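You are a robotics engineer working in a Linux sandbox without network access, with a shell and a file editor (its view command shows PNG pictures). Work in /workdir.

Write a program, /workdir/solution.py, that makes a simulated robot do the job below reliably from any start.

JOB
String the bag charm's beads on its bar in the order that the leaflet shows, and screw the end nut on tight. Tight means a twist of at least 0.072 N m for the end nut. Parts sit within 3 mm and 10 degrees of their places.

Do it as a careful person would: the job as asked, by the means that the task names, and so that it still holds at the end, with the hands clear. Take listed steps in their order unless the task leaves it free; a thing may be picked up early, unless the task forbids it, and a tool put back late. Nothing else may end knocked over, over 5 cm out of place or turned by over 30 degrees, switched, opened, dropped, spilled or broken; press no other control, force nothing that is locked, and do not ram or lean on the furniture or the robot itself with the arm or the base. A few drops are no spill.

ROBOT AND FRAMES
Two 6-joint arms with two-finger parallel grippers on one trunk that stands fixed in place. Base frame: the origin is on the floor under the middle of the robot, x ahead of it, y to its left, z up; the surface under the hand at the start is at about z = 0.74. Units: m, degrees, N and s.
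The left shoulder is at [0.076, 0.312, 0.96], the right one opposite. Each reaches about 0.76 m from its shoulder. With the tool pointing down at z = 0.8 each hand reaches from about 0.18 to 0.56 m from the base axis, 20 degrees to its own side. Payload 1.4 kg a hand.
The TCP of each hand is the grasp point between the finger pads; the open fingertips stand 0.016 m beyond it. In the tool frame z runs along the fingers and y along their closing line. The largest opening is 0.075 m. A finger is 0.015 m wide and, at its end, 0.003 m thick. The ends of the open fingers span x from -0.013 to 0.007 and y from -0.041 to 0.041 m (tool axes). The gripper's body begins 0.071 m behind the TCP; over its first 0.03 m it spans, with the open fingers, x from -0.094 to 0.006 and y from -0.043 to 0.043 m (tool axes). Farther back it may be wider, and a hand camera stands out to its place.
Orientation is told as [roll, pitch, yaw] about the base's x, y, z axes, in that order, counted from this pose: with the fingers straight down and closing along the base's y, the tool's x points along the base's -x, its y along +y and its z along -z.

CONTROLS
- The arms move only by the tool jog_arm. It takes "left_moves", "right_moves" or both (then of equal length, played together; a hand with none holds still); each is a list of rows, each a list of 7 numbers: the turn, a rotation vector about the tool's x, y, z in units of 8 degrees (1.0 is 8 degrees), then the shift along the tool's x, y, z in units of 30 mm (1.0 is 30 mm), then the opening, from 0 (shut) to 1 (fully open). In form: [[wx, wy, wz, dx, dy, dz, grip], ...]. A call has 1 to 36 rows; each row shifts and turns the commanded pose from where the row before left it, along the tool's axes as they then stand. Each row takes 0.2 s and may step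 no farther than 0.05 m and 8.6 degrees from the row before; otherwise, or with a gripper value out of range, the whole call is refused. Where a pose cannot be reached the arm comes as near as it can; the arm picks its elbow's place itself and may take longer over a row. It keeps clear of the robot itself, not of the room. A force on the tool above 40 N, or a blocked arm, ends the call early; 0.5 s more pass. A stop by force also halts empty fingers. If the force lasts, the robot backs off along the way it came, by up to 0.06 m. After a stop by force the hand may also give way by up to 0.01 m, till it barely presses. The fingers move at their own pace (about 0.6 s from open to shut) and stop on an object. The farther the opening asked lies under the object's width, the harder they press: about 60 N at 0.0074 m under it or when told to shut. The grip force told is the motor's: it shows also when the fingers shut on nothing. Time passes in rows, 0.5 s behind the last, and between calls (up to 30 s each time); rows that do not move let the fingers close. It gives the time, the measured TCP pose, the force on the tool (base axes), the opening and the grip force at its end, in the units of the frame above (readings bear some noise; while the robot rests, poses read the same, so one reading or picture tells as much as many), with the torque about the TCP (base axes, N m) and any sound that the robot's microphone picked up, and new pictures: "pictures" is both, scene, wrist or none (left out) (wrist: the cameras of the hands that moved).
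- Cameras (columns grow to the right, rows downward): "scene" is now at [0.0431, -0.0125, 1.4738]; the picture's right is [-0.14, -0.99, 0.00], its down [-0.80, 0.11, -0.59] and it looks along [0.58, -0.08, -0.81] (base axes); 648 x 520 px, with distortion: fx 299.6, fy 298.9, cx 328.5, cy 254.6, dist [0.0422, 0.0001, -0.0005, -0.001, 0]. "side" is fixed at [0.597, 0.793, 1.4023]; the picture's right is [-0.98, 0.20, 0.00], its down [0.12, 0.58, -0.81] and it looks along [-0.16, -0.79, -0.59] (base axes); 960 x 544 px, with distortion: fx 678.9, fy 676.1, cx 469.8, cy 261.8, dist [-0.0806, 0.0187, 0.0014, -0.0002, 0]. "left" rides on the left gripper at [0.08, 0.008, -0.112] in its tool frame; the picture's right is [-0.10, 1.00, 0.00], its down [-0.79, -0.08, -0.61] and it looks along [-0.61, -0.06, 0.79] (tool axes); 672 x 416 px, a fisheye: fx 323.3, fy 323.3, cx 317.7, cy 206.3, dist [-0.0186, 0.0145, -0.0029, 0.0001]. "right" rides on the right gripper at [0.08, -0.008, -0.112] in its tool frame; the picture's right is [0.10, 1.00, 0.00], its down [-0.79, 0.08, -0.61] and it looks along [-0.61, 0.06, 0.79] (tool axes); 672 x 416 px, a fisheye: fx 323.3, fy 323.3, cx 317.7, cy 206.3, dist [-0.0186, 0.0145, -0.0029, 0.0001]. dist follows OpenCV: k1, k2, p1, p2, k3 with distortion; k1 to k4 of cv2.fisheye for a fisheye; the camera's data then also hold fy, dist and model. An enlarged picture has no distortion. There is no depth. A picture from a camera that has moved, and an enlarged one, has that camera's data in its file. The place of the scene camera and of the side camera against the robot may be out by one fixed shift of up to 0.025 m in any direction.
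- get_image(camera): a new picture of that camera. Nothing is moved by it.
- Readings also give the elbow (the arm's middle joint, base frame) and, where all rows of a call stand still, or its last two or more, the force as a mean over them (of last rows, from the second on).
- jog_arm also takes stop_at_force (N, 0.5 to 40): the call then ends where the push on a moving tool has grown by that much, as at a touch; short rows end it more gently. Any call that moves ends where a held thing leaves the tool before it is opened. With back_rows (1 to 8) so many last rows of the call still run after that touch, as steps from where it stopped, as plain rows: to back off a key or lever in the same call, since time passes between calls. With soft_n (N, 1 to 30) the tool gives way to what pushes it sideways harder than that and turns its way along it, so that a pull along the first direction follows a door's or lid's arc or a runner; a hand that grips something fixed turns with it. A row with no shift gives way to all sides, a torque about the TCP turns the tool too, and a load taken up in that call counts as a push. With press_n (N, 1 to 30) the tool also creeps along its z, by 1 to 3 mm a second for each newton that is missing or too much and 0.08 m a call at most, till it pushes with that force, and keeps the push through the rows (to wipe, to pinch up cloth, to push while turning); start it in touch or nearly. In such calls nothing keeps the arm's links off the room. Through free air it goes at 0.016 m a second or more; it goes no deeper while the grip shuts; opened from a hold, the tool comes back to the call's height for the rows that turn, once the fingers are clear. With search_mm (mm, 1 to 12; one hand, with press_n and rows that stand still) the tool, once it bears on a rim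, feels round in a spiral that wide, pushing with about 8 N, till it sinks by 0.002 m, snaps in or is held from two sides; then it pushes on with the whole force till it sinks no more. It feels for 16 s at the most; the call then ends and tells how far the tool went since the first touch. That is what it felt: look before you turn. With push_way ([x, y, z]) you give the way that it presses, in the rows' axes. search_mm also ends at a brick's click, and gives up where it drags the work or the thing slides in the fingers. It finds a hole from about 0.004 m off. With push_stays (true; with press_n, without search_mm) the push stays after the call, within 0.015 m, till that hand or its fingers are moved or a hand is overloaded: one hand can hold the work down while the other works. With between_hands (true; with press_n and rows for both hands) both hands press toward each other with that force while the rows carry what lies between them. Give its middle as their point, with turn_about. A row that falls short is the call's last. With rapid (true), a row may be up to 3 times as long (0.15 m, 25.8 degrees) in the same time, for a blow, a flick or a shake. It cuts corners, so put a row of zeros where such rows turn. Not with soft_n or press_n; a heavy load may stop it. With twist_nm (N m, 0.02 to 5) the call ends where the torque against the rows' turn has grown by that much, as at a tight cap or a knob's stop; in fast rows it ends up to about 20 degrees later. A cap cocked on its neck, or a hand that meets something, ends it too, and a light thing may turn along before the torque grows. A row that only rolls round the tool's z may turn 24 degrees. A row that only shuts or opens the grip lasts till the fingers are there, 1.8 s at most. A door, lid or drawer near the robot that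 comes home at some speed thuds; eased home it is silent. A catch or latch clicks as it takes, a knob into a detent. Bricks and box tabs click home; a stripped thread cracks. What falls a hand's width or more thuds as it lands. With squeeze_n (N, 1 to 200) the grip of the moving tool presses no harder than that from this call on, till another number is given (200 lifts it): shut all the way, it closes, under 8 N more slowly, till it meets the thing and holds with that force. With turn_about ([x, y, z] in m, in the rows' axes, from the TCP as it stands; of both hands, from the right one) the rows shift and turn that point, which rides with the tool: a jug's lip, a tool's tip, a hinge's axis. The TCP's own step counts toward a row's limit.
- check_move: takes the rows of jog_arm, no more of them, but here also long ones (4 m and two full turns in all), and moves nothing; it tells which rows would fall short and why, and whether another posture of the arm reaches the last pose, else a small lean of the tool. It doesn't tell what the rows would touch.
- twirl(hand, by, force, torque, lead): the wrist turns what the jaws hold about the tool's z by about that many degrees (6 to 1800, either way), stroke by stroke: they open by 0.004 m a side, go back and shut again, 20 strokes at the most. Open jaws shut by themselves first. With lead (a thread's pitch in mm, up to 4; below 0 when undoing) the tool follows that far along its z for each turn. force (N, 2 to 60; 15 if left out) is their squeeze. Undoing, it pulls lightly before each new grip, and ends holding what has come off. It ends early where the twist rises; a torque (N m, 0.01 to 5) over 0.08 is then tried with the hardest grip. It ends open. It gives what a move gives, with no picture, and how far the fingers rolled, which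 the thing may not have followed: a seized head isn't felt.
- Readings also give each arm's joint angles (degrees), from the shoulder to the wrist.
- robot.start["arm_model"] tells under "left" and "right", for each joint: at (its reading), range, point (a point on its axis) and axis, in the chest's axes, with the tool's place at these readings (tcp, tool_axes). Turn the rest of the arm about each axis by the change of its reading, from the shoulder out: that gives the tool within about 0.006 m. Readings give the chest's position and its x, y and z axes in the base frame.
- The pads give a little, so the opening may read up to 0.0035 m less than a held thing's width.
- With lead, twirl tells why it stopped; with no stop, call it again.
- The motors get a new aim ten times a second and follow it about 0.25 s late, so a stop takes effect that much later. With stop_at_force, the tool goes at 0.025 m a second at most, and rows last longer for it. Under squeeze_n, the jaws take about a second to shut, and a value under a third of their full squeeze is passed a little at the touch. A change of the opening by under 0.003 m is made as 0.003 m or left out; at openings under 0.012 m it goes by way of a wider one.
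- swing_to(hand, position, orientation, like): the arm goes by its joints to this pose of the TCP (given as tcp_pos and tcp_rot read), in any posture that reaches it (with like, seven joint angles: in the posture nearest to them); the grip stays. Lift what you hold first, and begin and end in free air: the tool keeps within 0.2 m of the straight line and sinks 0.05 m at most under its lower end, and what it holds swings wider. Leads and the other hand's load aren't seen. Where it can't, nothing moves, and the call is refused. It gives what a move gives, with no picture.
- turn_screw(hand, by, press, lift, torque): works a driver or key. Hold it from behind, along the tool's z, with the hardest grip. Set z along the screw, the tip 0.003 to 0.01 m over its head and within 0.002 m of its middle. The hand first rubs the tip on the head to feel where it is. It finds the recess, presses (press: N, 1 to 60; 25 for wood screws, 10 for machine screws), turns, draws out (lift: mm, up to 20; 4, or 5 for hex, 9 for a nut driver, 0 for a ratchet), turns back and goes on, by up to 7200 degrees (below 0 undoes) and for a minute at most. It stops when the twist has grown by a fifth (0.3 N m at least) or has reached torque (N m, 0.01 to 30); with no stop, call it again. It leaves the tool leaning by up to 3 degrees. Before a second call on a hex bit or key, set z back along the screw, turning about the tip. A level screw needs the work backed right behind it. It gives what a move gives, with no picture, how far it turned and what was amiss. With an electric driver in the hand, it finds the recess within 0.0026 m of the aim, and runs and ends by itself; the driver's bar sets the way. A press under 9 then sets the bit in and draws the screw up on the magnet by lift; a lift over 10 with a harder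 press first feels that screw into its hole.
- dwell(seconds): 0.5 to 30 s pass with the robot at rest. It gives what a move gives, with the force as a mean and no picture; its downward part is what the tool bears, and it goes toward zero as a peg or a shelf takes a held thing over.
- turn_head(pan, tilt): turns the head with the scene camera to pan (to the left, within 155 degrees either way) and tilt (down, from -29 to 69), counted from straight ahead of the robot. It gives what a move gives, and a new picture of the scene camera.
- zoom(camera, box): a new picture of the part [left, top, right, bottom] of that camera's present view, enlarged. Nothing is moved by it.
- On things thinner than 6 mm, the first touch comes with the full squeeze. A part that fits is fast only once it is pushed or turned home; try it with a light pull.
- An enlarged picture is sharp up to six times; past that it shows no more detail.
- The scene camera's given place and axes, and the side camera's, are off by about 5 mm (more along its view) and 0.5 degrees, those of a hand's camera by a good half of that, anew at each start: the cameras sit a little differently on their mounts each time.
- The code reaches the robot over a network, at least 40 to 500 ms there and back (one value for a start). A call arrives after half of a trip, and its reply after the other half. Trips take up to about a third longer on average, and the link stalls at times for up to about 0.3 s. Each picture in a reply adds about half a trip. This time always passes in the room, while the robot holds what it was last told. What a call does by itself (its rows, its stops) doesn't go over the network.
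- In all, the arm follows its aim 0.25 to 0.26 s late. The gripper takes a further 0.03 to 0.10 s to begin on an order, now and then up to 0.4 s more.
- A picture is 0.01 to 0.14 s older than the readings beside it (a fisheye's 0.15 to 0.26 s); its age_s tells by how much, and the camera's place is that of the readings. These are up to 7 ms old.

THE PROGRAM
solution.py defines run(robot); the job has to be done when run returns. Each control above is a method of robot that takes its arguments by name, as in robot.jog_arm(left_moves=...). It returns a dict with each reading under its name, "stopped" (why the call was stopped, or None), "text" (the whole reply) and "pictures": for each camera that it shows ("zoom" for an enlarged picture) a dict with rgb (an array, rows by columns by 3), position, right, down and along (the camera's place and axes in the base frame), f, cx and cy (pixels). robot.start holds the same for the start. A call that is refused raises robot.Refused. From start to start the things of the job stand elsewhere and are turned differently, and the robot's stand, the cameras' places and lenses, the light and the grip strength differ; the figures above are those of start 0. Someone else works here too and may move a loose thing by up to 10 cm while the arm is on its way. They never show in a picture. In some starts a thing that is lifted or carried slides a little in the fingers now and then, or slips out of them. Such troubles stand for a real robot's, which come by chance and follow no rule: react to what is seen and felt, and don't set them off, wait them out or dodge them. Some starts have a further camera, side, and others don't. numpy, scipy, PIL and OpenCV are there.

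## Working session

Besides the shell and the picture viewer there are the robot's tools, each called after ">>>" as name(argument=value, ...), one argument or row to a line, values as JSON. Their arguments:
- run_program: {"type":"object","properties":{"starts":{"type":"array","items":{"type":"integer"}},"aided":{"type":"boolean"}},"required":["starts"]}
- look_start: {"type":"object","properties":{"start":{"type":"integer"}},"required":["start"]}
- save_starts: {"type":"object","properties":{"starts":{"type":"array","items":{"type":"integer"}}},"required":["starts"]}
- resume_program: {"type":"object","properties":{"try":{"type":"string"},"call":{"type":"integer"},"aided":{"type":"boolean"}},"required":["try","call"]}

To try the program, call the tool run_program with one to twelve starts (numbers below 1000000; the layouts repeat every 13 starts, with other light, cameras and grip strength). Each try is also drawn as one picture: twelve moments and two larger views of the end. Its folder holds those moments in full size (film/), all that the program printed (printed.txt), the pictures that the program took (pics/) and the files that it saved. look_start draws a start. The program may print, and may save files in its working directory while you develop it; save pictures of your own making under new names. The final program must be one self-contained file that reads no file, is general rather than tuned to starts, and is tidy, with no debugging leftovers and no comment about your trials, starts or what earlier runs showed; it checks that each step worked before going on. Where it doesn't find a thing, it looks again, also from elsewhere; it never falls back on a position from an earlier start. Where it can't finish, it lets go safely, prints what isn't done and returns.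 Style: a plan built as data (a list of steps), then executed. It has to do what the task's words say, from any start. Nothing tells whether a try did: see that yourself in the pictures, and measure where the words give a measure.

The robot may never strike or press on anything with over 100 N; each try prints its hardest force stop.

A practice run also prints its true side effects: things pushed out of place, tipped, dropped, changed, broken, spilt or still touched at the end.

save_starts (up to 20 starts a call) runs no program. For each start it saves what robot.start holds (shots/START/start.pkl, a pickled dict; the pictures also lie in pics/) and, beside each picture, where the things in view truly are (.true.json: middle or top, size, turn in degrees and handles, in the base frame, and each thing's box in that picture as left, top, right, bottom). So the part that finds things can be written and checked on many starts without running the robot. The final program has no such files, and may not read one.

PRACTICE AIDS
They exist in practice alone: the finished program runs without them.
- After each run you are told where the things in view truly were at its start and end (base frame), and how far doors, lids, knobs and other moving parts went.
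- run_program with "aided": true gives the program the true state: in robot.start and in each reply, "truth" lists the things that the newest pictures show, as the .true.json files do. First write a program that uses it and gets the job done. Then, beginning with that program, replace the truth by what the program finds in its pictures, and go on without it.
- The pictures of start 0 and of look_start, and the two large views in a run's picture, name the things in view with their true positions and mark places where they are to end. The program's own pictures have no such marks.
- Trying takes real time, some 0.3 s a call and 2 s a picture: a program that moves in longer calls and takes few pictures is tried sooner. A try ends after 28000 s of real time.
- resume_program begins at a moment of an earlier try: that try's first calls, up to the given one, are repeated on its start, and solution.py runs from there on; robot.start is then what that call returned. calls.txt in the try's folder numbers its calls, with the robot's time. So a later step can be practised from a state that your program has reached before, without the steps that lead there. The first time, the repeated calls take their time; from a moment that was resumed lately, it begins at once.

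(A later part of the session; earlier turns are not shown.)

```bash
cd /workdir && ls -la . src dev && wc -l src/*.py && cat build.py && cat src/a_head.py src/b_geometry.py src/c_shapes.py
```

```text
.:
total 156
drwxr-xr-x  8 agent agent  4096 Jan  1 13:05 .
drwxr-xr-x 22 root  root   4096 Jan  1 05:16 ..
-rw-r--r--  1 agent agent   499 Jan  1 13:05 bad.py
-rw-r--r--  1 agent agent   402 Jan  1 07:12 build.py
drwxr-xr-x  2 agent agent  4096 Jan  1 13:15 dev
-rw-r--r--  1 agent agent   544 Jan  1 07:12 ims.py
-rw-r--r--  1 agent agent   766 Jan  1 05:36 mont.py
-rw-r--r--  1 agent agent   509 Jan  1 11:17 nutlog.py
drwxr-xr-x  2 agent agent  4096 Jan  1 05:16 pics
-rw-r--r--  1 agent agent   677 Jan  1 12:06 rep.py
drwxr-xr-x 68 agent agent  4096 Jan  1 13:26 runs
drwxr-xr-x 21 agent agent  4096 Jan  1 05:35 shots
-rw-r--r--  1 agent agent 96733 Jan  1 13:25 solution.py
drwxr-xr-x  2 agent agent  4096 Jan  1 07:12 src
drwxr-xr-x  3 agent agent  4096 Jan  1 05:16 start0
-rw-r--r--  1 agent agent   485 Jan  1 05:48 zm.py

dev:
total 256
drwxr-xr-x 2 agent agent   4096 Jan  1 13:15 .
drwxr-xr-x 8 agent agent   4096 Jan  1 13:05 ..
-rw-r--r-- 1 agent agent   1577 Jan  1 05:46 aided.py
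-rw-r--r-- 1 agent agent   3418 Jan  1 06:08 base.py
-rw-r--r-- 1 agent agent    725 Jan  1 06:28 data.py
-rw-r--r-- 1 agent agent    301 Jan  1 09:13 ed.py
-rw-r--r-- 1 agent agent   2478 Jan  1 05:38 exp1.py
-rw-r--r-- 1 agent agent    805 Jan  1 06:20 exp10.py
-rw-r--r-- 1 agent agent   3237 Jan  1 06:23 exp11.py
-rw-r--r-- 1 agent agent   1267 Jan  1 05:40 exp2.py
-rw-r--r-- 1 agent agent    611 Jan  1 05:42 exp3.py
-rw-r--r-- 1 agent agent   1129 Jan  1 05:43 exp4.py
-rw-r--r-- 1 agent agent    796 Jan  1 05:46 exp5.py
-rw-r--r-- 1 agent agent   1215 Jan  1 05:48 exp6.py
-rw-r--r-- 1 agent agent   1111 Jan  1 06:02 exp7.py
-rw-r--r-- 1 agent agent   1866 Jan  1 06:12 exp8.py
-rw-r--r-- 1 agent agent    961 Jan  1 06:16 exp9.py
-rw-r--r-- 1 agent agent   3643 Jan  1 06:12 kin.py
-rw-r--r-- 1 agent agent    969 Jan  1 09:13 lab.py
-rw-r--r-- 1 agent agent 171764 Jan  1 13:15 nuts.pkl
-rw-r--r-- 1 agent agent   2205 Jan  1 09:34 prelude.py
-rw-r--r-- 1 agent agent   1482 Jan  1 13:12 sides.py
-rw-r--r-- 1 agent agent    781 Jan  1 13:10 sideview.py

src:
total 124
drwxr-xr-x 2 agent agent  4096 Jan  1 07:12 .
drwxr-xr-x 8 agent agent  4096 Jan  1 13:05 ..
-rw-r--r-- 1 agent agent   522 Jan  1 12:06 a_head.py
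-rw-r--r-- 1 agent agent  4886 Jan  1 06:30 b_geometry.py
-rw-r--r-- 1 agent agent 10559 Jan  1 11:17 c_shapes.py
-rw-r--r-- 1 agent agent 11834 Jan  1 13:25 d_vision.py
-rw-r--r-- 1 agent agent  8772 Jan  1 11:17 e_survey.py
-rw-r--r-- 1 agent agent  5998 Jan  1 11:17 f_arm.py
-rw-r--r-- 1 agent agent  7883 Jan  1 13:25 g_site.py
-rw-r--r-- 1 agent agent  9567 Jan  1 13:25 h_plan.py
-rw-r--r-- 1 agent agent  6248 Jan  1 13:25 i_handling.py
-rw-r--r-- 1 agent agent 16417 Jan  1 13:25 j_bar.py
-rw-r--r-- 1 agent agent 11839 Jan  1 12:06 k_job.py
   17 src/a_head.py
  133 src/b_geometry.py
  192 src/c_shapes.py
  207 src/d_vision.py
  175 src/e_survey.py
  119 src/f_arm.py
  154 src/g_site.py
  191 src/h_plan.py
  140 src/i_handling.py
  316 src/j_bar.py
  247 src/k_job.py
 1891 total
import glob,sys,re
src=''.join(open(f).read() for f in sorted(glob.glob('/workdir/src/*.py')))
if sys.argv[1:2]==['final']:
    src=''.join(l for l in src.splitlines(True) if '#DEV' not in l)
else:
    src+='\n'+open('/workdir/dev/prelude.py').read()+'\n'+'\n'.join(sys.argv[1:])+'\n'
compile(src,'solution.py','exec'); open('/workdir/solution.py','w').write(src); print(len(src.splitlines()),'lines')
"""Strings the bag charm's beads on their bar in the leaflet's order and screws the end nut tight."""
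from contextlib import suppress
from copy import copy
from dataclasses import dataclass, replace
from functools import partial

import cv2
import numpy as np
from scipy.ndimage import maximum_filter
from scipy.optimize import linear_sum_assignment
from scipy.spatial import ConvexHull
from scipy.spatial.transform import Rotation

MM = 0.001
UP = np.array([0.0, 0.0, 1.0])
DOWN = np.diag([-1.0, 1.0, -1.0])
TABLE = 0.74


# ---------------------------------------------------------------------------------------------- geometry

def unit(v):
    v = np.asarray(v, float)
    return v / np.maximum(np.linalg.norm(v, axis=-1, keepdims=True), 1e-12)


def norm(v):
    return np.linalg.norm(v, axis=-1)


def wrap(degrees, period=360.0):
    return (degrees + period / 2) % period - period / 2


def angle_between(a, b):
    return np.degrees(np.arccos(np.clip((unit(a) * unit(b)).sum(-1), -1, 1)))


def azimuth(v):
    return np.degrees(np.arctan2(v[..., 1], v[..., 0]))


def turned(rotation_vector):
    return Rotation.from_rotvec(rotation_vector).as_matrix()


def turn_of(R):
    return Rotation.from_matrix(R).as_rotvec()


def euler(order, *degrees):
    angles = np.stack(np.broadcast_arrays(*degrees), -1)
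    flat = Rotation.from_euler(order, angles.reshape(-1, len(order)), degrees=True).as_matrix()
    return flat.reshape(*angles.shape[:-1], 3, 3)


def lean(yaw, tilt):
    """Tool axes with level jaws and the fingers leaning by tilt from straight down toward the bearing yaw."""
    return euler('ZY', yaw, -np.asarray(tilt)) @ DOWN


def grid(*ranges):
    return [g.ravel() for g in np.meshgrid(*ranges, indexing='ij')]


@dataclass
class Pose:
    p: np.ndarray
    R: np.ndarray

    def __matmul__(self, other):
        return Pose(self.p + self.R @ other.p, self.R @ other.R)

    def inverse(self):
        return Pose(-self.p @ self.R, self.R.T)

    def place(self, points):
        return self.p + np.asarray(points) @ self.R.T

    def local(self, points):
        return (np.asarray(points) - self.p) @ self.R

    def shifted(self, shift):
        return Pose(self.p + shift, self.R)

    def swung(self, centre, rotation_vector):
        turn = turned(rotation_vector)
        return Pose(centre + turn @ (self.p - centre), turn @ self.R)

    @property
    def axis(self):
        return self.R[:, 2]


class Chain:
    """Closed-form kinematics: a turntable, three parallel joints and two wrist joints whose axes meet."""
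    JOINTS = [0, 1, 3, 4, 5, 6]
    LEAST_BEND = 14.0

    def __init__(self, start, side):
        model = start['arm_model'][side]
        origin, axes = np.array(start['chest position']), np.array(start['chest axes'])
        self.at = np.array(model['at'])[self.JOINTS]
        self.low, self.high = np.array(model['range'], float)[self.JOINTS].T
        self.points = np.array(model['point'])[self.JOINTS] @ axes + origin
        self.axes = unit(np.array(model['axis'])[self.JOINTS] @ axes)
        self.tool = Pose(np.array(model['tcp']) @ axes + origin,
                         turned(turn_of((np.array(model['tool_axes']) @ axes).T)))
        self.base = self.points[0]
        wrist = self.points[5] + self.axes[5] * (self.axes[5] @ (self.points[4] - self.points[5]))
        self.wrist = self.tool.local(wrist)
        self.shoulder = self.points[1] - self.base
        self.links = norm(np.diff([*self.points[1:4], wrist], axis=0))
        self.zero = self._angles(self.tool.p, self.tool.R)
        nudged = [self.forward(self.at + step) for step in np.eye(6)]
        self.sense = np.sign(np.diag(wrap(np.array([self._angles(n.p, n.R) for n in nudged]) - self.zero)))
        self.low[2] = self.at[2] - self.zero[2] + self.LEAST_BEND

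    def frames(self, q):
        frames = [Pose(np.zeros(3), np.eye(3))]
        for turn, point in zip(turned(self.axes * np.radians(q - self.at)[:, None]), self.points):
            frames.append(frames[-1] @ Pose(point - turn @ point, turn))
        return frames

    def forward(self, q):
        return self.frames(q)[-1] @ self.tool

    def _angles(self, p, R):
        w = p + R @ self.wrist - self.base
        turn = np.arctan2(w[..., 1], w[..., 0])
        out = np.stack([np.cos(turn), np.sin(turn), 0 * turn], -1)
        side = np.cross(UP, out)
        z = R[..., 2]
        pitch = np.arctan2(z[..., 2], (z * out).sum(-1))
        swing = np.arcsin(np.clip((z * side).sum(-1), -1, 1))
        roll = np.arctan2(-(R[..., 0] * side).sum(-1), (R[..., 1] * side).sum(-1))
        upper, fore, hand = self.links
        r = np.hypot(w[..., 0], w[..., 1]) - np.hypot(*self.shoulder[:2]) - hand * np.cos(pitch)
        h = w[..., 2] - self.shoulder[2] - hand * np.sin(pitch)
        bend = np.arccos(np.clip((r * r + h * h - upper ** 2 - fore ** 2) / (2 * upper * fore), -1, 1))
        lift = np.arctan2(h, r) + np.arctan2(fore * np.sin(bend), upper + fore * np.cos(bend))
        return np.degrees(np.stack([turn, lift, bend, pitch - lift + bend, swing, roll], -1))

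    def inverse(self, p, R):
        return self.at + self.sense * wrap(self._angles(p, R) - self.zero)

    def margin(self, p, R):
        """Degrees left to the nearest joint limit; below zero where the pose is out of reach."""
        q = self.inverse(p, R)
        return np.minimum(q - self.low, self.high - q).min(-1)


# ------------------------------------------------------------------------------------------------ shapes

class Shape:
    """A body lofted through flat outlines along z, as points on its edges with the two faces that meet at each.

    creases and ribs say how plainly the outlines and the edges between them show (below zero: never);
    rims are further outlines on an end face, each with its crease.
    """

    def __init__(self, outlines, creases, ribs=0.0, rims=(), spacing=1.1 * MM):
        count = outlines.shape[1]
        along, up = np.roll(outlines, -1, 1) - outlines, np.diff(outlines, axis=0)
        walls = unit(np.cross(along[:-1], up))
        faces = np.concatenate([np.tile(-UP, (1, count, 1)), walls, np.tile(UP, (1, count, 1))])
        edges = [(outlines[i], along[i], faces[i], faces[i + 1], crease) for i, crease in enumerate(creases)]
        edges += [(outlines[i], up[i], np.roll(walls[i], 1, 0), walls[i], rib)
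                  for i, rib in enumerate(np.broadcast_to(ribs, len(walls)))]
        for rim, crease in rims:
            face = np.tile(UP * np.sign(rim[0, 2] - outlines[..., 2].mean()), (count, 1))
            edges.append((rim, np.roll(rim, -1, 0) - rim, face, face, crease))
        columns = []
        for begin, step, first, second, crease in edges:
            pieces = int(np.ceil(norm(step).max() / spacing))
            columns += [(begin + step * (k + 0.5) / pieces, step / pieces, first, second, np.full(count, crease))
                        for k in range(pieces)]
        self.points, self.steps, self.first, self.second, self.crease = map(np.concatenate, zip(*columns))
        self.smooth = (self.first * self.second).sum(1) > 0.96
        self.corners = outlines.reshape(-1, 3)
        self.bottom, self.top = outlines[0, 0, 2], outlines[-1, 0, 2]
        self.radius, self.extent = norm(self.corners[:, :2]).max(), norm(self.corners).max()

    def joined(self, other, shift=0.0):
        both = copy(self)
        for name in 'points', 'corners', 'steps', 'first', 'second', 'crease', 'smooth':
            more = getattr(other, name) + shift if name in ('points', 'corners') else getattr(other, name)
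            setattr(both, name, np.concatenate([getattr(self, name), more]))
        both.extent = max(self.extent, other.extent)
        return both

    def bare(self):
        """The same shape showing nothing but its outline."""
        plain = copy(self)
        plain.crease = np.minimum(self.crease, 0)
        return plain

    def past(self, eye, bodies, margin=1.0 * MM):
        """What shows of the shape from eye past convex bodies, all given in the shape's own frame."""
        rest = copy(self)
        for corners in bodies:
            planes = ConvexHull(corners).equations
            inside = self.points @ planes[:, :3].T + planes[:, 3] - margin
            rate = (eye - self.points) @ planes[:, :3].T
            crossing = -inside / np.where(np.abs(rate) < 1e-12, 1e-12, rate)
            enters, leaves = np.where(rate < 0, crossing, 0).max(1), np.where(rate >= 0, crossing, 1).min(1)
            rest.crease = np.where(enters < leaves, -1, rest.crease)
        return rest

    def trace(self, pose):
        """The edges seen from the origin: points, picture normals, lengths in mm, weights, outline flags."""
        sight = unit(pose.local(np.zeros(3)) - self.points)
        first, second = (self.first * sight).sum(1), (self.second * sight).sum(1)
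        outline = (first > 0) != (second > 0)
        weight = np.where(outline, 1.0, self.crease * np.clip(np.minimum(first, second) * 6, 0, 1))
        seen = np.flatnonzero((weight > 0) & (self.crease >= 0))
        across = np.cross(self.steps[seen], sight[seen])
        outward = self.first[seen] + self.second[seen]
        facing = np.where(outline[seen] & self.smooth[seen], 0.0, np.sign((across * outward).sum(1) + 1e-12))
        normal = np.where(facing[:, None] == 0, outward, across * facing[:, None])
        points, normal = pose.place(self.points[seen]), normal @ pose.R.T
        return points, unit(normal[:, :2]), norm(across) / MM, weight[seen], outline[seen]

    def depth(self, R):
        """How far the body reaches below its middle when it is turned by R."""
        return -(self.corners @ np.swapaxes(R, -1, -2))[..., 2].min(-1)


class Lathe(Shape):
    """A turned body, from rings and rims given as (radius, height, crease) in mm from the bottom up.

    rests lists the tilts of its axis at which it can lie on a flat top.
    """

    def __init__(self, rings, rims=(), sides=0, ribs=0.0, mirrored=False, rests=(0,)):
        rings, rims = np.array(rings, float), np.array(rims, float).reshape(-1, 3)
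        if mirrored:
            rings = np.vstack([(rings * [1, -1, 1])[rings[:, 1] > 0][::-1], rings])
            rims = np.vstack([rims * [1, -1, 1], rims])
        angles = np.linspace(0, 2 * np.pi, sides or 48, endpoint=False)

        def circle(radius, height, _):
            return np.stack([radius * np.cos(angles), radius * np.sin(angles), height + 0 * angles], -1) * MM

        super().__init__(np.array([circle(*ring) for ring in rings]), rings[:, 2], ribs,
                         [(circle(*rim), rim[2]) for rim in rims])
        self.sides, self.mirrored, self.rests = sides, mirrored, rests
        self.width = 2 * self.radius * np.cos(angles[1] / 2)

    def attitudes(self, tilts, step=12):
        """The ways that it can be turned with its axis at these tilts, leaving out those that look alike."""
        spins = np.arange(0, 360 / self.sides - 1, step) if self.sides else [0]
        found = []
        for tilt in tilts:
            span = 180 if tilt == 90 and self.mirrored else 360
            count = max(1, round(span * np.sin(np.radians(tilt)) / step))
            flat = [180 / self.sides] if self.sides and tilt in self.rests[1:] else spins
            found.append(euler('ZYZ', *grid(np.arange(count) * span / count, [tilt], flat)))
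        return np.concatenate(found)


def rectangle(x0, x1, y0, y1, z):
    return np.array([[x1, y0, z], [x1, y1, z], [x0, y1, z], [x0, y0, z]]) * MM


def loft(rectangles, creases, **more):
    return Shape(np.array([rectangle(*r) for r in rectangles]), creases, **more)


SPACER = Lathe([(8.0, 3.5, 0.7), (6.5, 5.0, 0.7)], [(3.2, 5.0, 0.7), (2.55, 4.3, 0.7)], mirrored=True, rests=(0, 90))
ROUND = Lathe([(9.95, 0, 0), (9.55, 2.8, 0), (8.55, 5.2, 0), (6.9, 7.15, 0), (5.35, 8.45, 0.8)],
              [(3.2, 8.45, 0.7), (2.5, 7.8, 0.7)], mirrored=True, rests=(0, 51, 78))
MELON = Lathe([(13.5, 0, 0), (13.0, 3.4, 0), (11.9, 6.4, 0), (9.8, 8.8, 0), (8.45, 10.55, 0.8)],
              [(3.2, 10.55, 0.7), (2.45, 9.95, 0.7)], sides=10, ribs=0.15, mirrored=True, rests=(0, 55, 79))
HEXAGON = Lathe([(10.5, 5.55, 0.6), (8.45, 7.55, 0.6)], [(3.2, 7.55, 0.7), (2.4, 6.95, 0.7)],
                sides=6, ribs=0.6, mirrored=True, rests=(0, 90))
CUBE = Lathe([(11.5, 6.45, 0.5), (10.0, 8.0, 0.5)], [(3.55, 8.0, 0.7), (2.85, 7.4, 0.7)],
             sides=4, ribs=0.7, mirrored=True, rests=(0, 90))
NUT = Lathe([(7.05, -8.55, 0.5), (7.9, -7.85, 0), (8.2, -7.05, 0), (8.2, 1.65, 0), (7.9, 2.45, 0.9), (6.95, 5.85, 0),
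             (3.55, 8.35, 0), (0.1, 8.6, 0)], [(2.9, -8.55, 0.6), (2.2, -7.9, 0.8)], ribs=[0, 0, 0.1, 0, 0, 0, 0],
            rests=(0, 88))
BLOCK = loft([(-40, 40, -50, 50, -32), (-40, 40, -50, 50, 0)], [0, 0.7], ribs=0.3, spacing=3 * MM)
BOARD = loft([(-60, 60, -80, 80, -12), (-60, 60, -80, 80, 0)], [0, 0.7], spacing=4 * MM,
             rims=[(rectangle(-54, 54, -74, 74, 0), 0.7)])
LEAFLET = loft([(-148.5, 148.5, -210, 210, -3), (-148.5, 148.5, -210, 210, 0)], [0, 0], spacing=8 * MM)
PINS = np.array([[-28, -50, 0], [-28, 0, 0], [-28, 50, 0], [28, -25, 0], [28, 25, 0]]) * MM


def bar_end(free, bead=None, shown=22):
    """The top of the bar as it shows over the last bead, whose top lies free under the tip."""
    thread = [(2.0, -8.3, 2.5), *[(1.95, -6.9 + 1.4 * k, 1.3) for k in range(4)], (1.9, -1.9, 0), (0.9, 0, 1.0)]
    end = Lathe([(2.0, -min(free / MM, shown), -1)] + [ring for ring in thread if ring[1] > 1 - free / MM])
    if bead and not bead.sides and free < shown * MM:
        end = end.joined(bead, -(free + bead.top) * UP)
        end.crease = np.where(end.points[:, 2] > -shown * MM, end.crease, -1)
    end.extent = shown * MM
    return end


def finger(opening, side, length=26):
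    """The end of one finger, in a frame with the tool's axes that lies between the tips."""
    inner = opening / 2 / MM
    return loft([(-4.8 - 0.76 * length, 7, *sorted([side * inner, side * (inner + 2.85 + 0.172 * length)]), -length),
                 (-4.8, 7, *sorted([side * inner, side * (inner + 2.85)]), -0.3)], [-1, 0], spacing=0.6 * MM)


def typical(colours):
    """The hue, saturation and brightness of the median colour."""
    return cv2.cvtColor(np.float32([[np.median(colours, 0)]]), cv2.COLOR_RGB2HSV)[0, 0]


@dataclass(frozen=True)
class Kind:
    """A part's shape and looks: ranges of hue, saturation and brightness against the table, and its least gloss."""
    name: str
    shape: Lathe
    hue: tuple = (-180, 180)
    saturation: tuple = (0.35, 1.0)
    brightness: tuple = (0.2, 3.0)
    gloss: float = 0.0

    def misfit(self, colours):
        """Zero for colours within the ranges, one where they have become unlikely."""
        hue, saturation, brightness = typical(colours)
        brightness = max(brightness, 0.02)
        gloss = np.ptp(np.quantile(colours.max(1), [0.1, 0.97])) / brightness
        return max(0.0, (abs(wrap(hue - np.mean(self.hue))) - np.ptp(self.hue) / 2) / 14,
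                   max(self.saturation[0] - saturation, saturation - self.saturation[1]) / 0.17,
                   (max(self.brightness[0] / brightness, brightness / self.brightness[1]) - 1) / 0.5,
                   (self.gloss - gloss) / 0.2)


END_NUT = Kind('end nut', NUT, saturation=(0, 0.28), brightness=(0.55, 1.2), gloss=0.3)
BEADS = [Kind('black spacer bead', SPACER, saturation=(0, 0.4), brightness=(0.01, 0.42)),
         Kind('gold spacer bead', SPACER, (32, 45), (0.42, 0.72), (0.5, 1.6)),
         Kind('green hexagon bead', HEXAGON, (88, 118)),
         Kind('pink melon bead', MELON, (-26, -10)),
         Kind('purple round bead', ROUND, (255, 290)),
         Kind('red round bead', ROUND, (-5, 10), (0.5, 1.0)),
         Kind('teal round bead', ROUND, (158, 188)),
         Kind('white hexagon bead', HEXAGON, saturation=(0, 0.18), brightness=(0.95, 3.0)),
         Kind('yellow cube bead', CUBE, (40, 58), (0.55, 1.0), (0.6, 3.0))]
```

```bash
cd /workdir && cat src/d_vision.py src/e_survey.py
```

```text
# ------------------------------------------------------------------------------------------------ vision

class View:
    """A picture with its camera, whose frame has x to the right, y down and z along the view."""

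    def __init__(self, picture, camera=None):
        self.rgb = picture.get('rgb')
        axes = np.array([picture['right'], picture['down'], picture['along']]).T
        self.camera = camera or Pose(np.array(picture['position'], float), turned(turn_of(axes)))
        self.K = np.array([[picture['f'], 0, picture['cx']], [0, picture.get('fy', picture['f']), picture['cy']],
                           [0, 0, 1.0]])
        self.lens = cv2.fisheye if picture.get('model') == 'fisheye' else cv2
        self.dist = np.array(picture.get('dist', np.zeros(5)), float)

    def pixel(self, points):
        local = self.camera.local(points)
        flat = self.lens.projectPoints(local.reshape(-1, 1, 3), np.zeros(3), np.zeros(3), self.K, self.dist)[0]
        return flat.reshape(*local.shape[:-1], 2)

    def ray(self, pixels):
        pixels = np.asarray(pixels, float)
        flat = self.lens.undistortPoints(pixels.reshape(-1, 1, 2), self.K, self.dist).reshape(pixels.shape)
        return unit(np.concatenate([flat, np.ones_like(flat[..., :1])], -1)) @ self.camera.R.T

    def at_height(self, pixels, z):
        return ray_to_height(self.camera.p, self.ray(pixels), z)

    def drop(self, point, z):
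        """Where the line of sight through a point is at height z."""
        return ray_to_height(self.camera.p, point - self.camera.p, z)

    def level_with(self, point, other):
        """Where the line of sight through a point is as far from the camera as another point."""
        return self.camera.p + unit(point - self.camera.p) * norm(other - self.camera.p)

    def steadied(self, pose, earlier):
        """A fitted pose whose distance, the least certain of it, is averaged with an earlier one's."""
        return Pose(0.4 * pose.p + 0.6 * self.level_with(pose.p, earlier.p), pose.R)

    def shows(self, points, border=2):
        pixels = self.pixel(points)
        within = ((pixels > border) & (pixels < np.array(self.rgb.shape[1::-1]) - border)).all(-1)
        return within & (self.camera.local(points)[..., 2] > 0)

    def colours(self, points):
        """The colours at those of the points that are in the picture."""
        seen = points[self.shows(points)]
        return sample(self.rgb, self.pixel(seen)[None])[0] + 1.0 if len(seen) else np.full((1, 3), 128.0)

    def colours_about(self, centre, radius):
        across = np.column_stack(grid(*[np.linspace(-radius, radius, 13)] * 2))
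        return self.colours(centre + across[norm(across) <= radius] @ self.camera.R.T[:2])


def ray_to_height(origin, ray, z):
    return origin + ray * (z - origin[2]) / ray[..., 2:]


def sample(image, pixels):
    pixels = np.asarray(pixels, np.float32)
    return cv2.remap(image, pixels[..., 0], pixels[..., 1], cv2.INTER_LINEAR)


@dataclass
class Fit:
    pose: Pose
    score: float
    outline: float


class Patch:
    """A square cut from an enlarged picture, seen head-on and upright at a set scale, with its edges.

    What lies behind the hidden bodies, each given by its corners, is left out.
    """
    BINS = 12
    CHANNELS = np.array([[0.33, 0.34, 0.33], [0.8, -0.8, 0.0], [0.3, 0.3, -0.6]], np.float32)

    def __init__(self, view, centre, half, per_mm, blur=1.0, hidden=()):
        sight = centre - view.camera.p
        right = unit(np.cross(sight, UP))
        self.camera = Pose(view.camera.p, np.array([right, np.cross(unit(sight), right), unit(sight)]).T)
        self.distance, self.per_mm = norm(sight), per_mm
        self.f, self.middle = per_mm / MM * self.distance, round(half / MM * per_mm)
        size = (2 * self.middle + 1,) * 2
        K = np.array([[self.f, 0, self.middle], [0, self.f, self.middle], [0, 0, 1]])
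        H = view.K @ view.camera.R.T @ self.camera.R @ np.linalg.inv(K)
        shrink = view.K[0, 0] / self.f / (unit(sight) @ view.camera.axis)
        source = cv2.GaussianBlur(view.rgb, (0, 0), 0.4 * shrink) if shrink > 1.3 else view.rgb
        flags = cv2.INTER_LINEAR | cv2.WARP_INVERSE_MAP
        self.rgb = cv2.warpPerspective(source.astype(np.float32), H, size, flags=flags, borderMode=cv2.BORDER_REPLICATE)
        inside = cv2.warpPerspective(np.ones(source.shape[:2], np.float32), H, size, flags=flags)
        self.shown = cv2.erode((inside > 0.99).astype(np.float32), np.ones((5, 5)))
        self._find_edges(blur * max(1.0, 0.8 / shrink))
        for corners in hidden:
            outline = cv2.convexHull(self.pixel(self.camera.local(corners)).round().astype(np.int32))
            cv2.fillConvexPoly(self.shown, outline, 0)
            cv2.polylines(self.shown, [outline], True, 0, round(2 * per_mm))

    def _find_edges(self, blur):
        smooth = cv2.GaussianBlur(np.log(self.rgb + 14) @ self.CHANNELS.T, (0, 0), blur)
        gain = np.hypot(blur, 0.8) * np.sqrt(2 * np.pi) / 8
        gx, gy = (cv2.Sobel(smooth, -1, *d) * gain for d in ((1, 0), (0, 1)))
        self.tensor = np.stack([(gx * gx).sum(2), (gx * gy).sum(2), (gy * gy).sum(2)], -1).astype(np.float32)
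        power = self.tensor[..., 0] + self.tensor[..., 2]
        self.faint = max(0.035 ** 2, 4 * np.quantile(power[self.shown > 0], 0.3)) if self.shown.any() else 1.0

    def pixel(self, local):
        return local[..., :2] / local[..., 2:] * self.f + self.middle

    def ray(self, pixel):
        return unit(np.append((np.asarray(pixel, float) - self.middle) / self.f, 1))

    def edge_maps(self, slack):
        """Per direction, how well an edge within slack of each pixel runs that way."""
        xx, xy, yy = np.moveaxis(self.tensor, -1, 0)
        power, angle = np.hypot(xx - yy, 2 * xy), 0.5 * np.arctan2(2 * xy, xx - yy)
        pixels = np.stack(np.meshgrid(*[np.arange(len(power))] * 2), -1)
        step = np.stack([np.cos(angle), np.sin(angle)], -1)
        ridge = (power >= sample(power, pixels + step)) & (power >= sample(power, pixels - step))
        strength = ridge * power / (power + 2 * self.faint) * self.shown
        reach = slack / MM * self.per_mm
        disc = cv2.getStructuringElement(cv2.MORPH_ELLIPSE, (2 * max(1, round(reach)) + 1,) * 2)
        maps = []
        for way in np.arange(self.BINS) * np.pi / self.BINS:
            aligned = (strength * np.exp(5 * (np.cos(2 * (angle - way)) - 1))).astype(np.float32)
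            maps.append(cv2.GaussianBlur(cv2.dilate(aligned, disc), (0, 0), max(0.7, 0.7 * reach)))
        maps = np.array(maps)
        return (maps - 0.7 * maps.mean(0) - 0.12) * self.shown

    def template(self, shape, pose, count):
        """Evenly drawn edge points of a shape: pixel offsets from its middle, direction bins, weight of each."""
        points, normals, lengths, weights, _ = shape.trace(pose)
        total = np.cumsum(lengths * weights)
        drawn = np.searchsorted(total, (np.arange(count) + 0.5) / count * total[-1])
        offsets = (self.pixel(points[drawn]) - self.pixel(pose.p)).round().astype(int)
        bins = (np.arctan2(normals[drawn, 1], normals[drawn, 0]) / np.pi * self.BINS).round().astype(int) % self.BINS
        return offsets, bins, total[-1] / count

    def sweep(self, maps, shape, poses, reach, stride, count=72):
        """Scores of each pose, given in this camera's frame, shifted over a square of pixels."""
        steps = int(reach / MM * self.per_mm / stride)
        pad = steps * stride + self.middle // 2
        padded = np.pad(maps, ((0, 0), (pad, pad), (pad, pad)))
        span = 2 * steps * stride + 1
        windows = np.lib.stride_tricks.sliding_window_view(padded, (span, span), (1, 2))[..., ::stride, ::stride]
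        scores = []
        for pose in poses:
            offsets, bins, weight = self.template(shape, pose, count)
            x, y = np.clip(offsets + self.pixel(pose.p).round().astype(int) + pad - steps * stride,
                           0, windows.shape[1] - 1).T
            scores.append(windows[bins, y, x].sum(0) * weight)
        return np.array(scores), (np.arange(2 * steps + 1) - steps) * stride

    def profiles(self, points, normals, reach):
        """Edge strength along each point's normal, with the offsets in pixels."""
        offsets = np.arange(-np.ceil(reach), np.ceil(reach) + 0.1, 0.5)
        pixels = self.pixel(points)
        xx, xy, yy = np.moveaxis(sample(self.tensor, pixels[:, None] + normals[:, None] * offsets[:, None]), -1, 0)
        nx, ny = normals[:, :1], normals[:, 1:]
        across = xx * nx * nx + 2 * xy * nx * ny + yy * ny * ny
        strength = across / (across + self.faint) * (across / (xx + yy + 1e-9)) ** 6
        peak = np.zeros(across.shape, bool)
        peak[:, 1:-1] = (across[:, 1:-1] > across[:, :-2]) & (across[:, 1:-1] >= across[:, 2:])
        shown = sample(self.shown, pixels[:, None])[:, 0]
        return strength * peak, offsets, shown

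    def refine(self, shape, pose, slack=0.7 * MM, depth=0.02, tilt=20.0):
        """Pulls a pose onto the edges near it; depth and tilt say how far it may stray along the view and turn."""
        first = pose = self.camera.inverse() @ pose
        stiffness = 1 / np.array([0.02, 0.02, depth, *np.radians([tilt] * 3)]) ** 2
        finest = max(0.13 * self.per_mm, 0.8)
        for sigma in np.maximum(slack / MM * self.per_mm * 0.78 ** np.arange(10), finest):
            points, normals, lengths, weights, outline = shape.trace(pose)
            strength, offsets, shown = self.profiles(points, normals, 2.5 * sigma + 1)
            pull = strength * np.exp(-0.5 * (offsets / sigma) ** 2)
            keen = pull ** 2
            target = (keen * offsets).sum(1) / (keen.sum(1) + 1e-9)
            trust = lengths * weights * shown * pull.max(1) / sigma ** 2
            push = np.column_stack([normals, -(normals * points[:, :2]).sum(1) / points[:, 2]]) * self.f / points[:, 2:]
            J = np.hstack([push, np.cross(points - pose.p, push)])
            strayed = np.concatenate([pose.p - first.p, turn_of(pose.R @ first.R.T)])
            step = np.linalg.solve(J.T * trust @ J + np.diag(stiffness), J.T @ (trust * target) - stiffness * strayed)
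            pose = Pose(pose.p + step[:3], turned(step[3:]) @ pose.R)
        points, normals, lengths, weights, outline = shape.trace(pose)
        strength, offsets, shown = self.profiles(points, normals, 4 * finest + 1)
        match = (strength * np.exp(-0.5 * (offsets / (1.5 * finest)) ** 2)).max(1)
        lengths = lengths * shown
        return Fit(self.camera @ pose, float((lengths * weights * (match - 0.25)).sum()),
                   float((lengths * match)[outline].sum() / (lengths[outline].sum() + 3)))


def find(view, shape, centre, turns, reach, scales=(1.0,), per_mm=7.0, tries=4, hidden=(), **freedom):
    """The best fit of a shape within reach of centre; it may be turned in any of the given ways."""
    wide = Patch(view, centre, reach + 1.15 * shape.extent + 20 * MM / per_mm, 0.43 * per_mm, 0.9, hidden)
    poses = [Pose(UP * wide.distance * scale, wide.camera.R.T @ R) for R in turns for scale in scales]
    scores, offsets = wide.sweep(wide.edge_maps(3.1 * MM / per_mm), shape, poses, reach, 2)
    fits, close = [], None
    peaks = np.argwhere(scores == maximum_filter(scores, (1, 3, 3)))
    for k, row, column in peaks[np.argsort(-scores[tuple(peaks.T)])[:tries]]:
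        pose = wide.camera @ Pose(wide.ray(wide.middle + offsets[[column, row]]) * poses[k].p[2], poses[k].R)
        if close is None or norm(close.pixel(close.camera.local(pose.p)) - close.middle) > 12:
            close = Patch(view, pose.p, 1.15 * shape.extent + 30 * MM / per_mm, per_mm, 1.0, hidden)
        fits.append(close.refine(shape, pose, 4.9 * MM / per_mm, **freedom))
    return max(fits, key=lambda fit: fit.score)


# ------------------------------------------------------------------------------------------------ survey

BOARD_TOP, BLOCK_TOP, LEAFLET_MIDDLE, LEAFLET_TILT = TABLE - BOARD.bottom, TABLE - BLOCK.bottom, TABLE + 0.131, 60
BAR_ABOVE_BLOCK, BAR_LENGTH = 0.117, 0.113
PAPER = 1.3


@dataclass(eq=False)
class Sighting:
    kind: Kind
    pose: Pose
    score: float


def apart(found, distance):
    """The best of each cluster, best first."""
    kept = []
    for one in sorted(found, key=lambda one: -one.score):
        if all(norm(one.pose.p - other.pose.p) > distance for other in kept):
            kept.append(one)
    return kept


def covers(view, corners, point, margin=0.0):
    """Whether the point lies within the outline of a convex body in the picture, or within margin of it."""
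    hull = cv2.convexHull(view.pixel(corners).astype(np.float32))
    pixels_off = -cv2.pointPolygonTest(hull, tuple(map(float, view.pixel(point))), True)
    return pixels_off * norm(point - view.camera.p) / view.K[0, 0] < margin


def scan(view, shape, height, turns, per_mm, least, taken=()):
    """Poses of a large thing whose middle is at a known height, anywhere in the picture but on taken ones."""
    def settled(fit):
        return replace(fit, pose=Pose(view.drop(fit.pose.p, height), fit.pose.R))

    seeds = np.column_stack(grid(np.arange(0.33, 0.9, 0.1), np.arange(-0.5, 0.55, 0.1), [height]))
    rough = [settled(find(view, shape, seed, turns, 0.055, per_mm=per_mm, tries=1, tilt=3))
             for seed in seeds[view.shows(seeds)]]
    free = [fit for fit in rough if not any(covers(view, corners, fit.pose.p) for corners in taken)]
    fine = [settled(find(view, shape, fit.pose.p, turns, 0.012, (0.97, 1, 1.03), 1.3 * per_mm, tilt=3))
            for fit in apart(free, shape.extent)[:4]]
    return [fit.pose for fit in apart(fine, shape.extent) if fit.score > least]


def outside(pose, shape, points):
    """How far the points are outside the plan of a box; below zero inside it."""
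    return (np.abs(pose.local(points)[..., :2]) - shape.corners[:, :2].max(0)).max(-1)


def level(pose):
    return Pose(pose.p, euler('Z', azimuth(pose.R[:, 0])))


@dataclass
class Furniture:
    leaflet: Pose
    boards: list
    block: Pose

    @classmethod
    def seen_in(cls, view):
        yaws = np.arange(-20, 21, 4)
        leaflets = scan(view, LEAFLET, LEAFLET_MIDDLE, euler('ZY', yaws, -LEAFLET_TILT), 0.5, 450)
        taken = [leaflet.place(LEAFLET.corners) for leaflet in leaflets[:1]]
        boards = scan(view, BOARD, BOARD_TOP, euler('Z', yaws), 1.2, 260, taken)
        taken += [board.place(BOARD.corners) for board in boards]
        blocks = scan(view, BLOCK, BLOCK_TOP, euler('Z', yaws), 1.3, 120, taken)
        return cls(leaflets[0], [level(board) for board in boards], level(blocks[0])) if leaflets and blocks else None

    @property
    def tip(self):
        return self.block.p + BAR_ABOVE_BLOCK * UP

    @property
    def tops(self):
        return [(board, BOARD) for board in self.boards] + [(self.block, BLOCK)]

    def floor(self, points, border=0.0):
        """The height of the top under each point; boards and the block count as wider by border."""
        height = np.full(np.shape(points)[:-1], TABLE)
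        for pose, shape in self.tops:
            height = np.where(outside(pose, shape, points) < border, pose.p[2], height)
        return height

    def rest(self, view, point, rise):
        """Where a thing lies that is seen in line with the point and has its middle rise above its top."""
        on_table = view.drop(point, TABLE + rise)
        for pose, shape in self.tops:
            on_top = view.drop(point, pose.p[2] + rise)
            if outside(pose, shape, on_top) + outside(pose, shape, on_table) < 7 * MM:
                return on_top
        return on_table

    def table_colour(self, view, near):
        points = np.column_stack(grid(np.arange(0.25, 0.7, 0.02), np.arange(-0.6, 0.6, 0.02), [TABLE]))
        points = points[view.shows(points) & (self.floor(points, 0.03) == TABLE)]
        return np.median(view.colours(points[np.argsort(norm(points - near))[:50]]), 0)


def small_things(view, centre):
    """Points in line with everything in an enlarged picture that has a bead's size and a closed outline."""
    patch = Patch(view, centre, 0.2, 2.0)
    maps = patch.edge_maps(1.0 * MM)
    pose = Pose(UP * patch.distance, patch.camera.R.T)
    scores = [patch.sweep(maps, shape, [pose], 0.185, 2) for shape in (SPACER, ROUND, MELON, CUBE, NUT)]
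    best, offsets = np.max([score[0] for score, _ in scores], axis=0).astype(np.float32), scores[0][1]
    rows, columns = np.nonzero((best == cv2.dilate(best, np.ones((13, 13)))) & (best > 3))
    order = np.argsort(-best[rows, columns])
    return [patch.camera.place(patch.ray(patch.middle + offsets[[columns[k], rows[k]]]) * patch.distance)
            for k in order]


def sight(view, kind, place, grey, furniture):
    """Fits a part at a place in the scene camera's picture, also as lying half hidden behind a board or the block."""
    shape = kind.shape
    fit = find(view, shape, place, shape.attitudes(shape.rests, 15), 5 * MM, per_mm=3.6, tries=3, depth=2 * MM, tilt=8)
    if fit.score < 10:
        faint = find(view, shape.bare(), place, shape.attitudes(shape.rests, 30), 5 * MM, per_mm=1.7, tries=2,
                     depth=2 * MM, tilt=8)
        fit = max(fit, faint, key=lambda one: one.score)
    rest = furniture.rest(view, fit.pose.p, shape.depth(fit.pose.R))
    behind = view.drop(place, TABLE + 7 * MM)
    for top, body in furniture.tops:
        corners = top.place(body.corners)
        if 0 < outside(top, body, behind) < 0.04 and covers(view, corners, behind + 5 * MM * unit(top.p - behind)) \
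                and norm(top.p - view.camera.p) < norm(behind - view.camera.p):
            part = find(view, shape, behind, shape.attitudes(range(0, 91, 22), 20), 7 * MM, per_mm=3.6,
                        hidden=[corners], depth=2 * MM)
            if part.score > fit.score:
                fit, rest = part, view.drop(part.pose.p, TABLE + shape.depth(part.pose.R))
    misfit = kind.misfit(view.colours_about(fit.pose.p, 0.7 * shape.radius) / grey)
    return Sighting(kind, Pose(rest, fit.pose.R), (fit.score + 3) * 10 * MM / shape.extent * max(0.0, 1 - 0.6 * misfit))


def sight_parts(view, centre, furniture, kinds):
    """The parts of these kinds that lie about in an enlarged picture."""
    bar = np.array([furniture.block.p, furniture.tip, furniture.tip + [0, MM, 0]])
    spots = [point for point in small_things(view, centre) if view.shows(point, 24)
             and not covers(view, furniture.leaflet.place(LEAFLET.corners), point, -8 * MM)
             and not covers(view, bar, point, 9 * MM)]
    sightings = []
    for point in spots[:30]:
        place = furniture.rest(view, point, 8 * MM)
        grey = furniture.table_colour(view, place)
        colours = view.colours_about(place, 5.5 * MM) / grey
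        sightings += [sight(view, kind, place, grey, furniture) for kind in kinds if kind.misfit(colours) < 1.3]
    return [sighting for sighting in sightings if sighting.score > 6]


def read_leaflet(view, leaflet):
    """The beads in the order of the leaflet's panels, by the part drawn in the top right corner of each.

    The panels stand five to a row; the first shows the bar and the last the end nut.
    """
    def ink(right, down):
        across, along = grid(right + np.linspace(-5, 5, 9), down + np.linspace(-4, 4, 9))
        points = leaflet.place(LEAFLET.corners.max(0) - np.column_stack([along, across, 0 * along]) * MM)
        if not view.shows(points).all():
            raise Trouble('part of the leaflet is out of view')
        return view.colours(points)

    corners = [(78.3 + 80.4 * column, 39.4 + 87.6 * row) for row in range(2) for column in range(5)]
    icons = [PAPER * ink(right, down) / np.median(ink(right - 8, down + 22), 0) for right, down in corners]
    drawn = [icon.min() < 0.82 * PAPER for icon in icons] + [False]
    *beads, nut = icons[1:max(2, drawn.index(False))]
    misfits = np.array([[kind.misfit(icon) for kind in BEADS] for icon in beads]).reshape(-1, len(BEADS))
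    paleness = np.array([[typical(icon)[1] - np.mean(kind.saturation) for kind in BEADS] for icon in beads])
    panels, kinds = linear_sum_assignment(misfits + paleness.reshape(misfits.shape) ** 2)
    log('leaflet', [BEADS[k].name[:3] for k in kinds], misfits[panels, kinds], END_NUT.misfit(nut))  #DEV
    room = BAR_LENGTH - sum(2 * BEADS[k].shape.top for k in kinds)
    if not 2 * MM < room < 0.015 or misfits[panels, kinds].max() > 0.9 or typical(nut)[1] > 0.35:
        raise Trouble('the leaflet could not be read')
    return [BEADS[k] for k in kinds]
```

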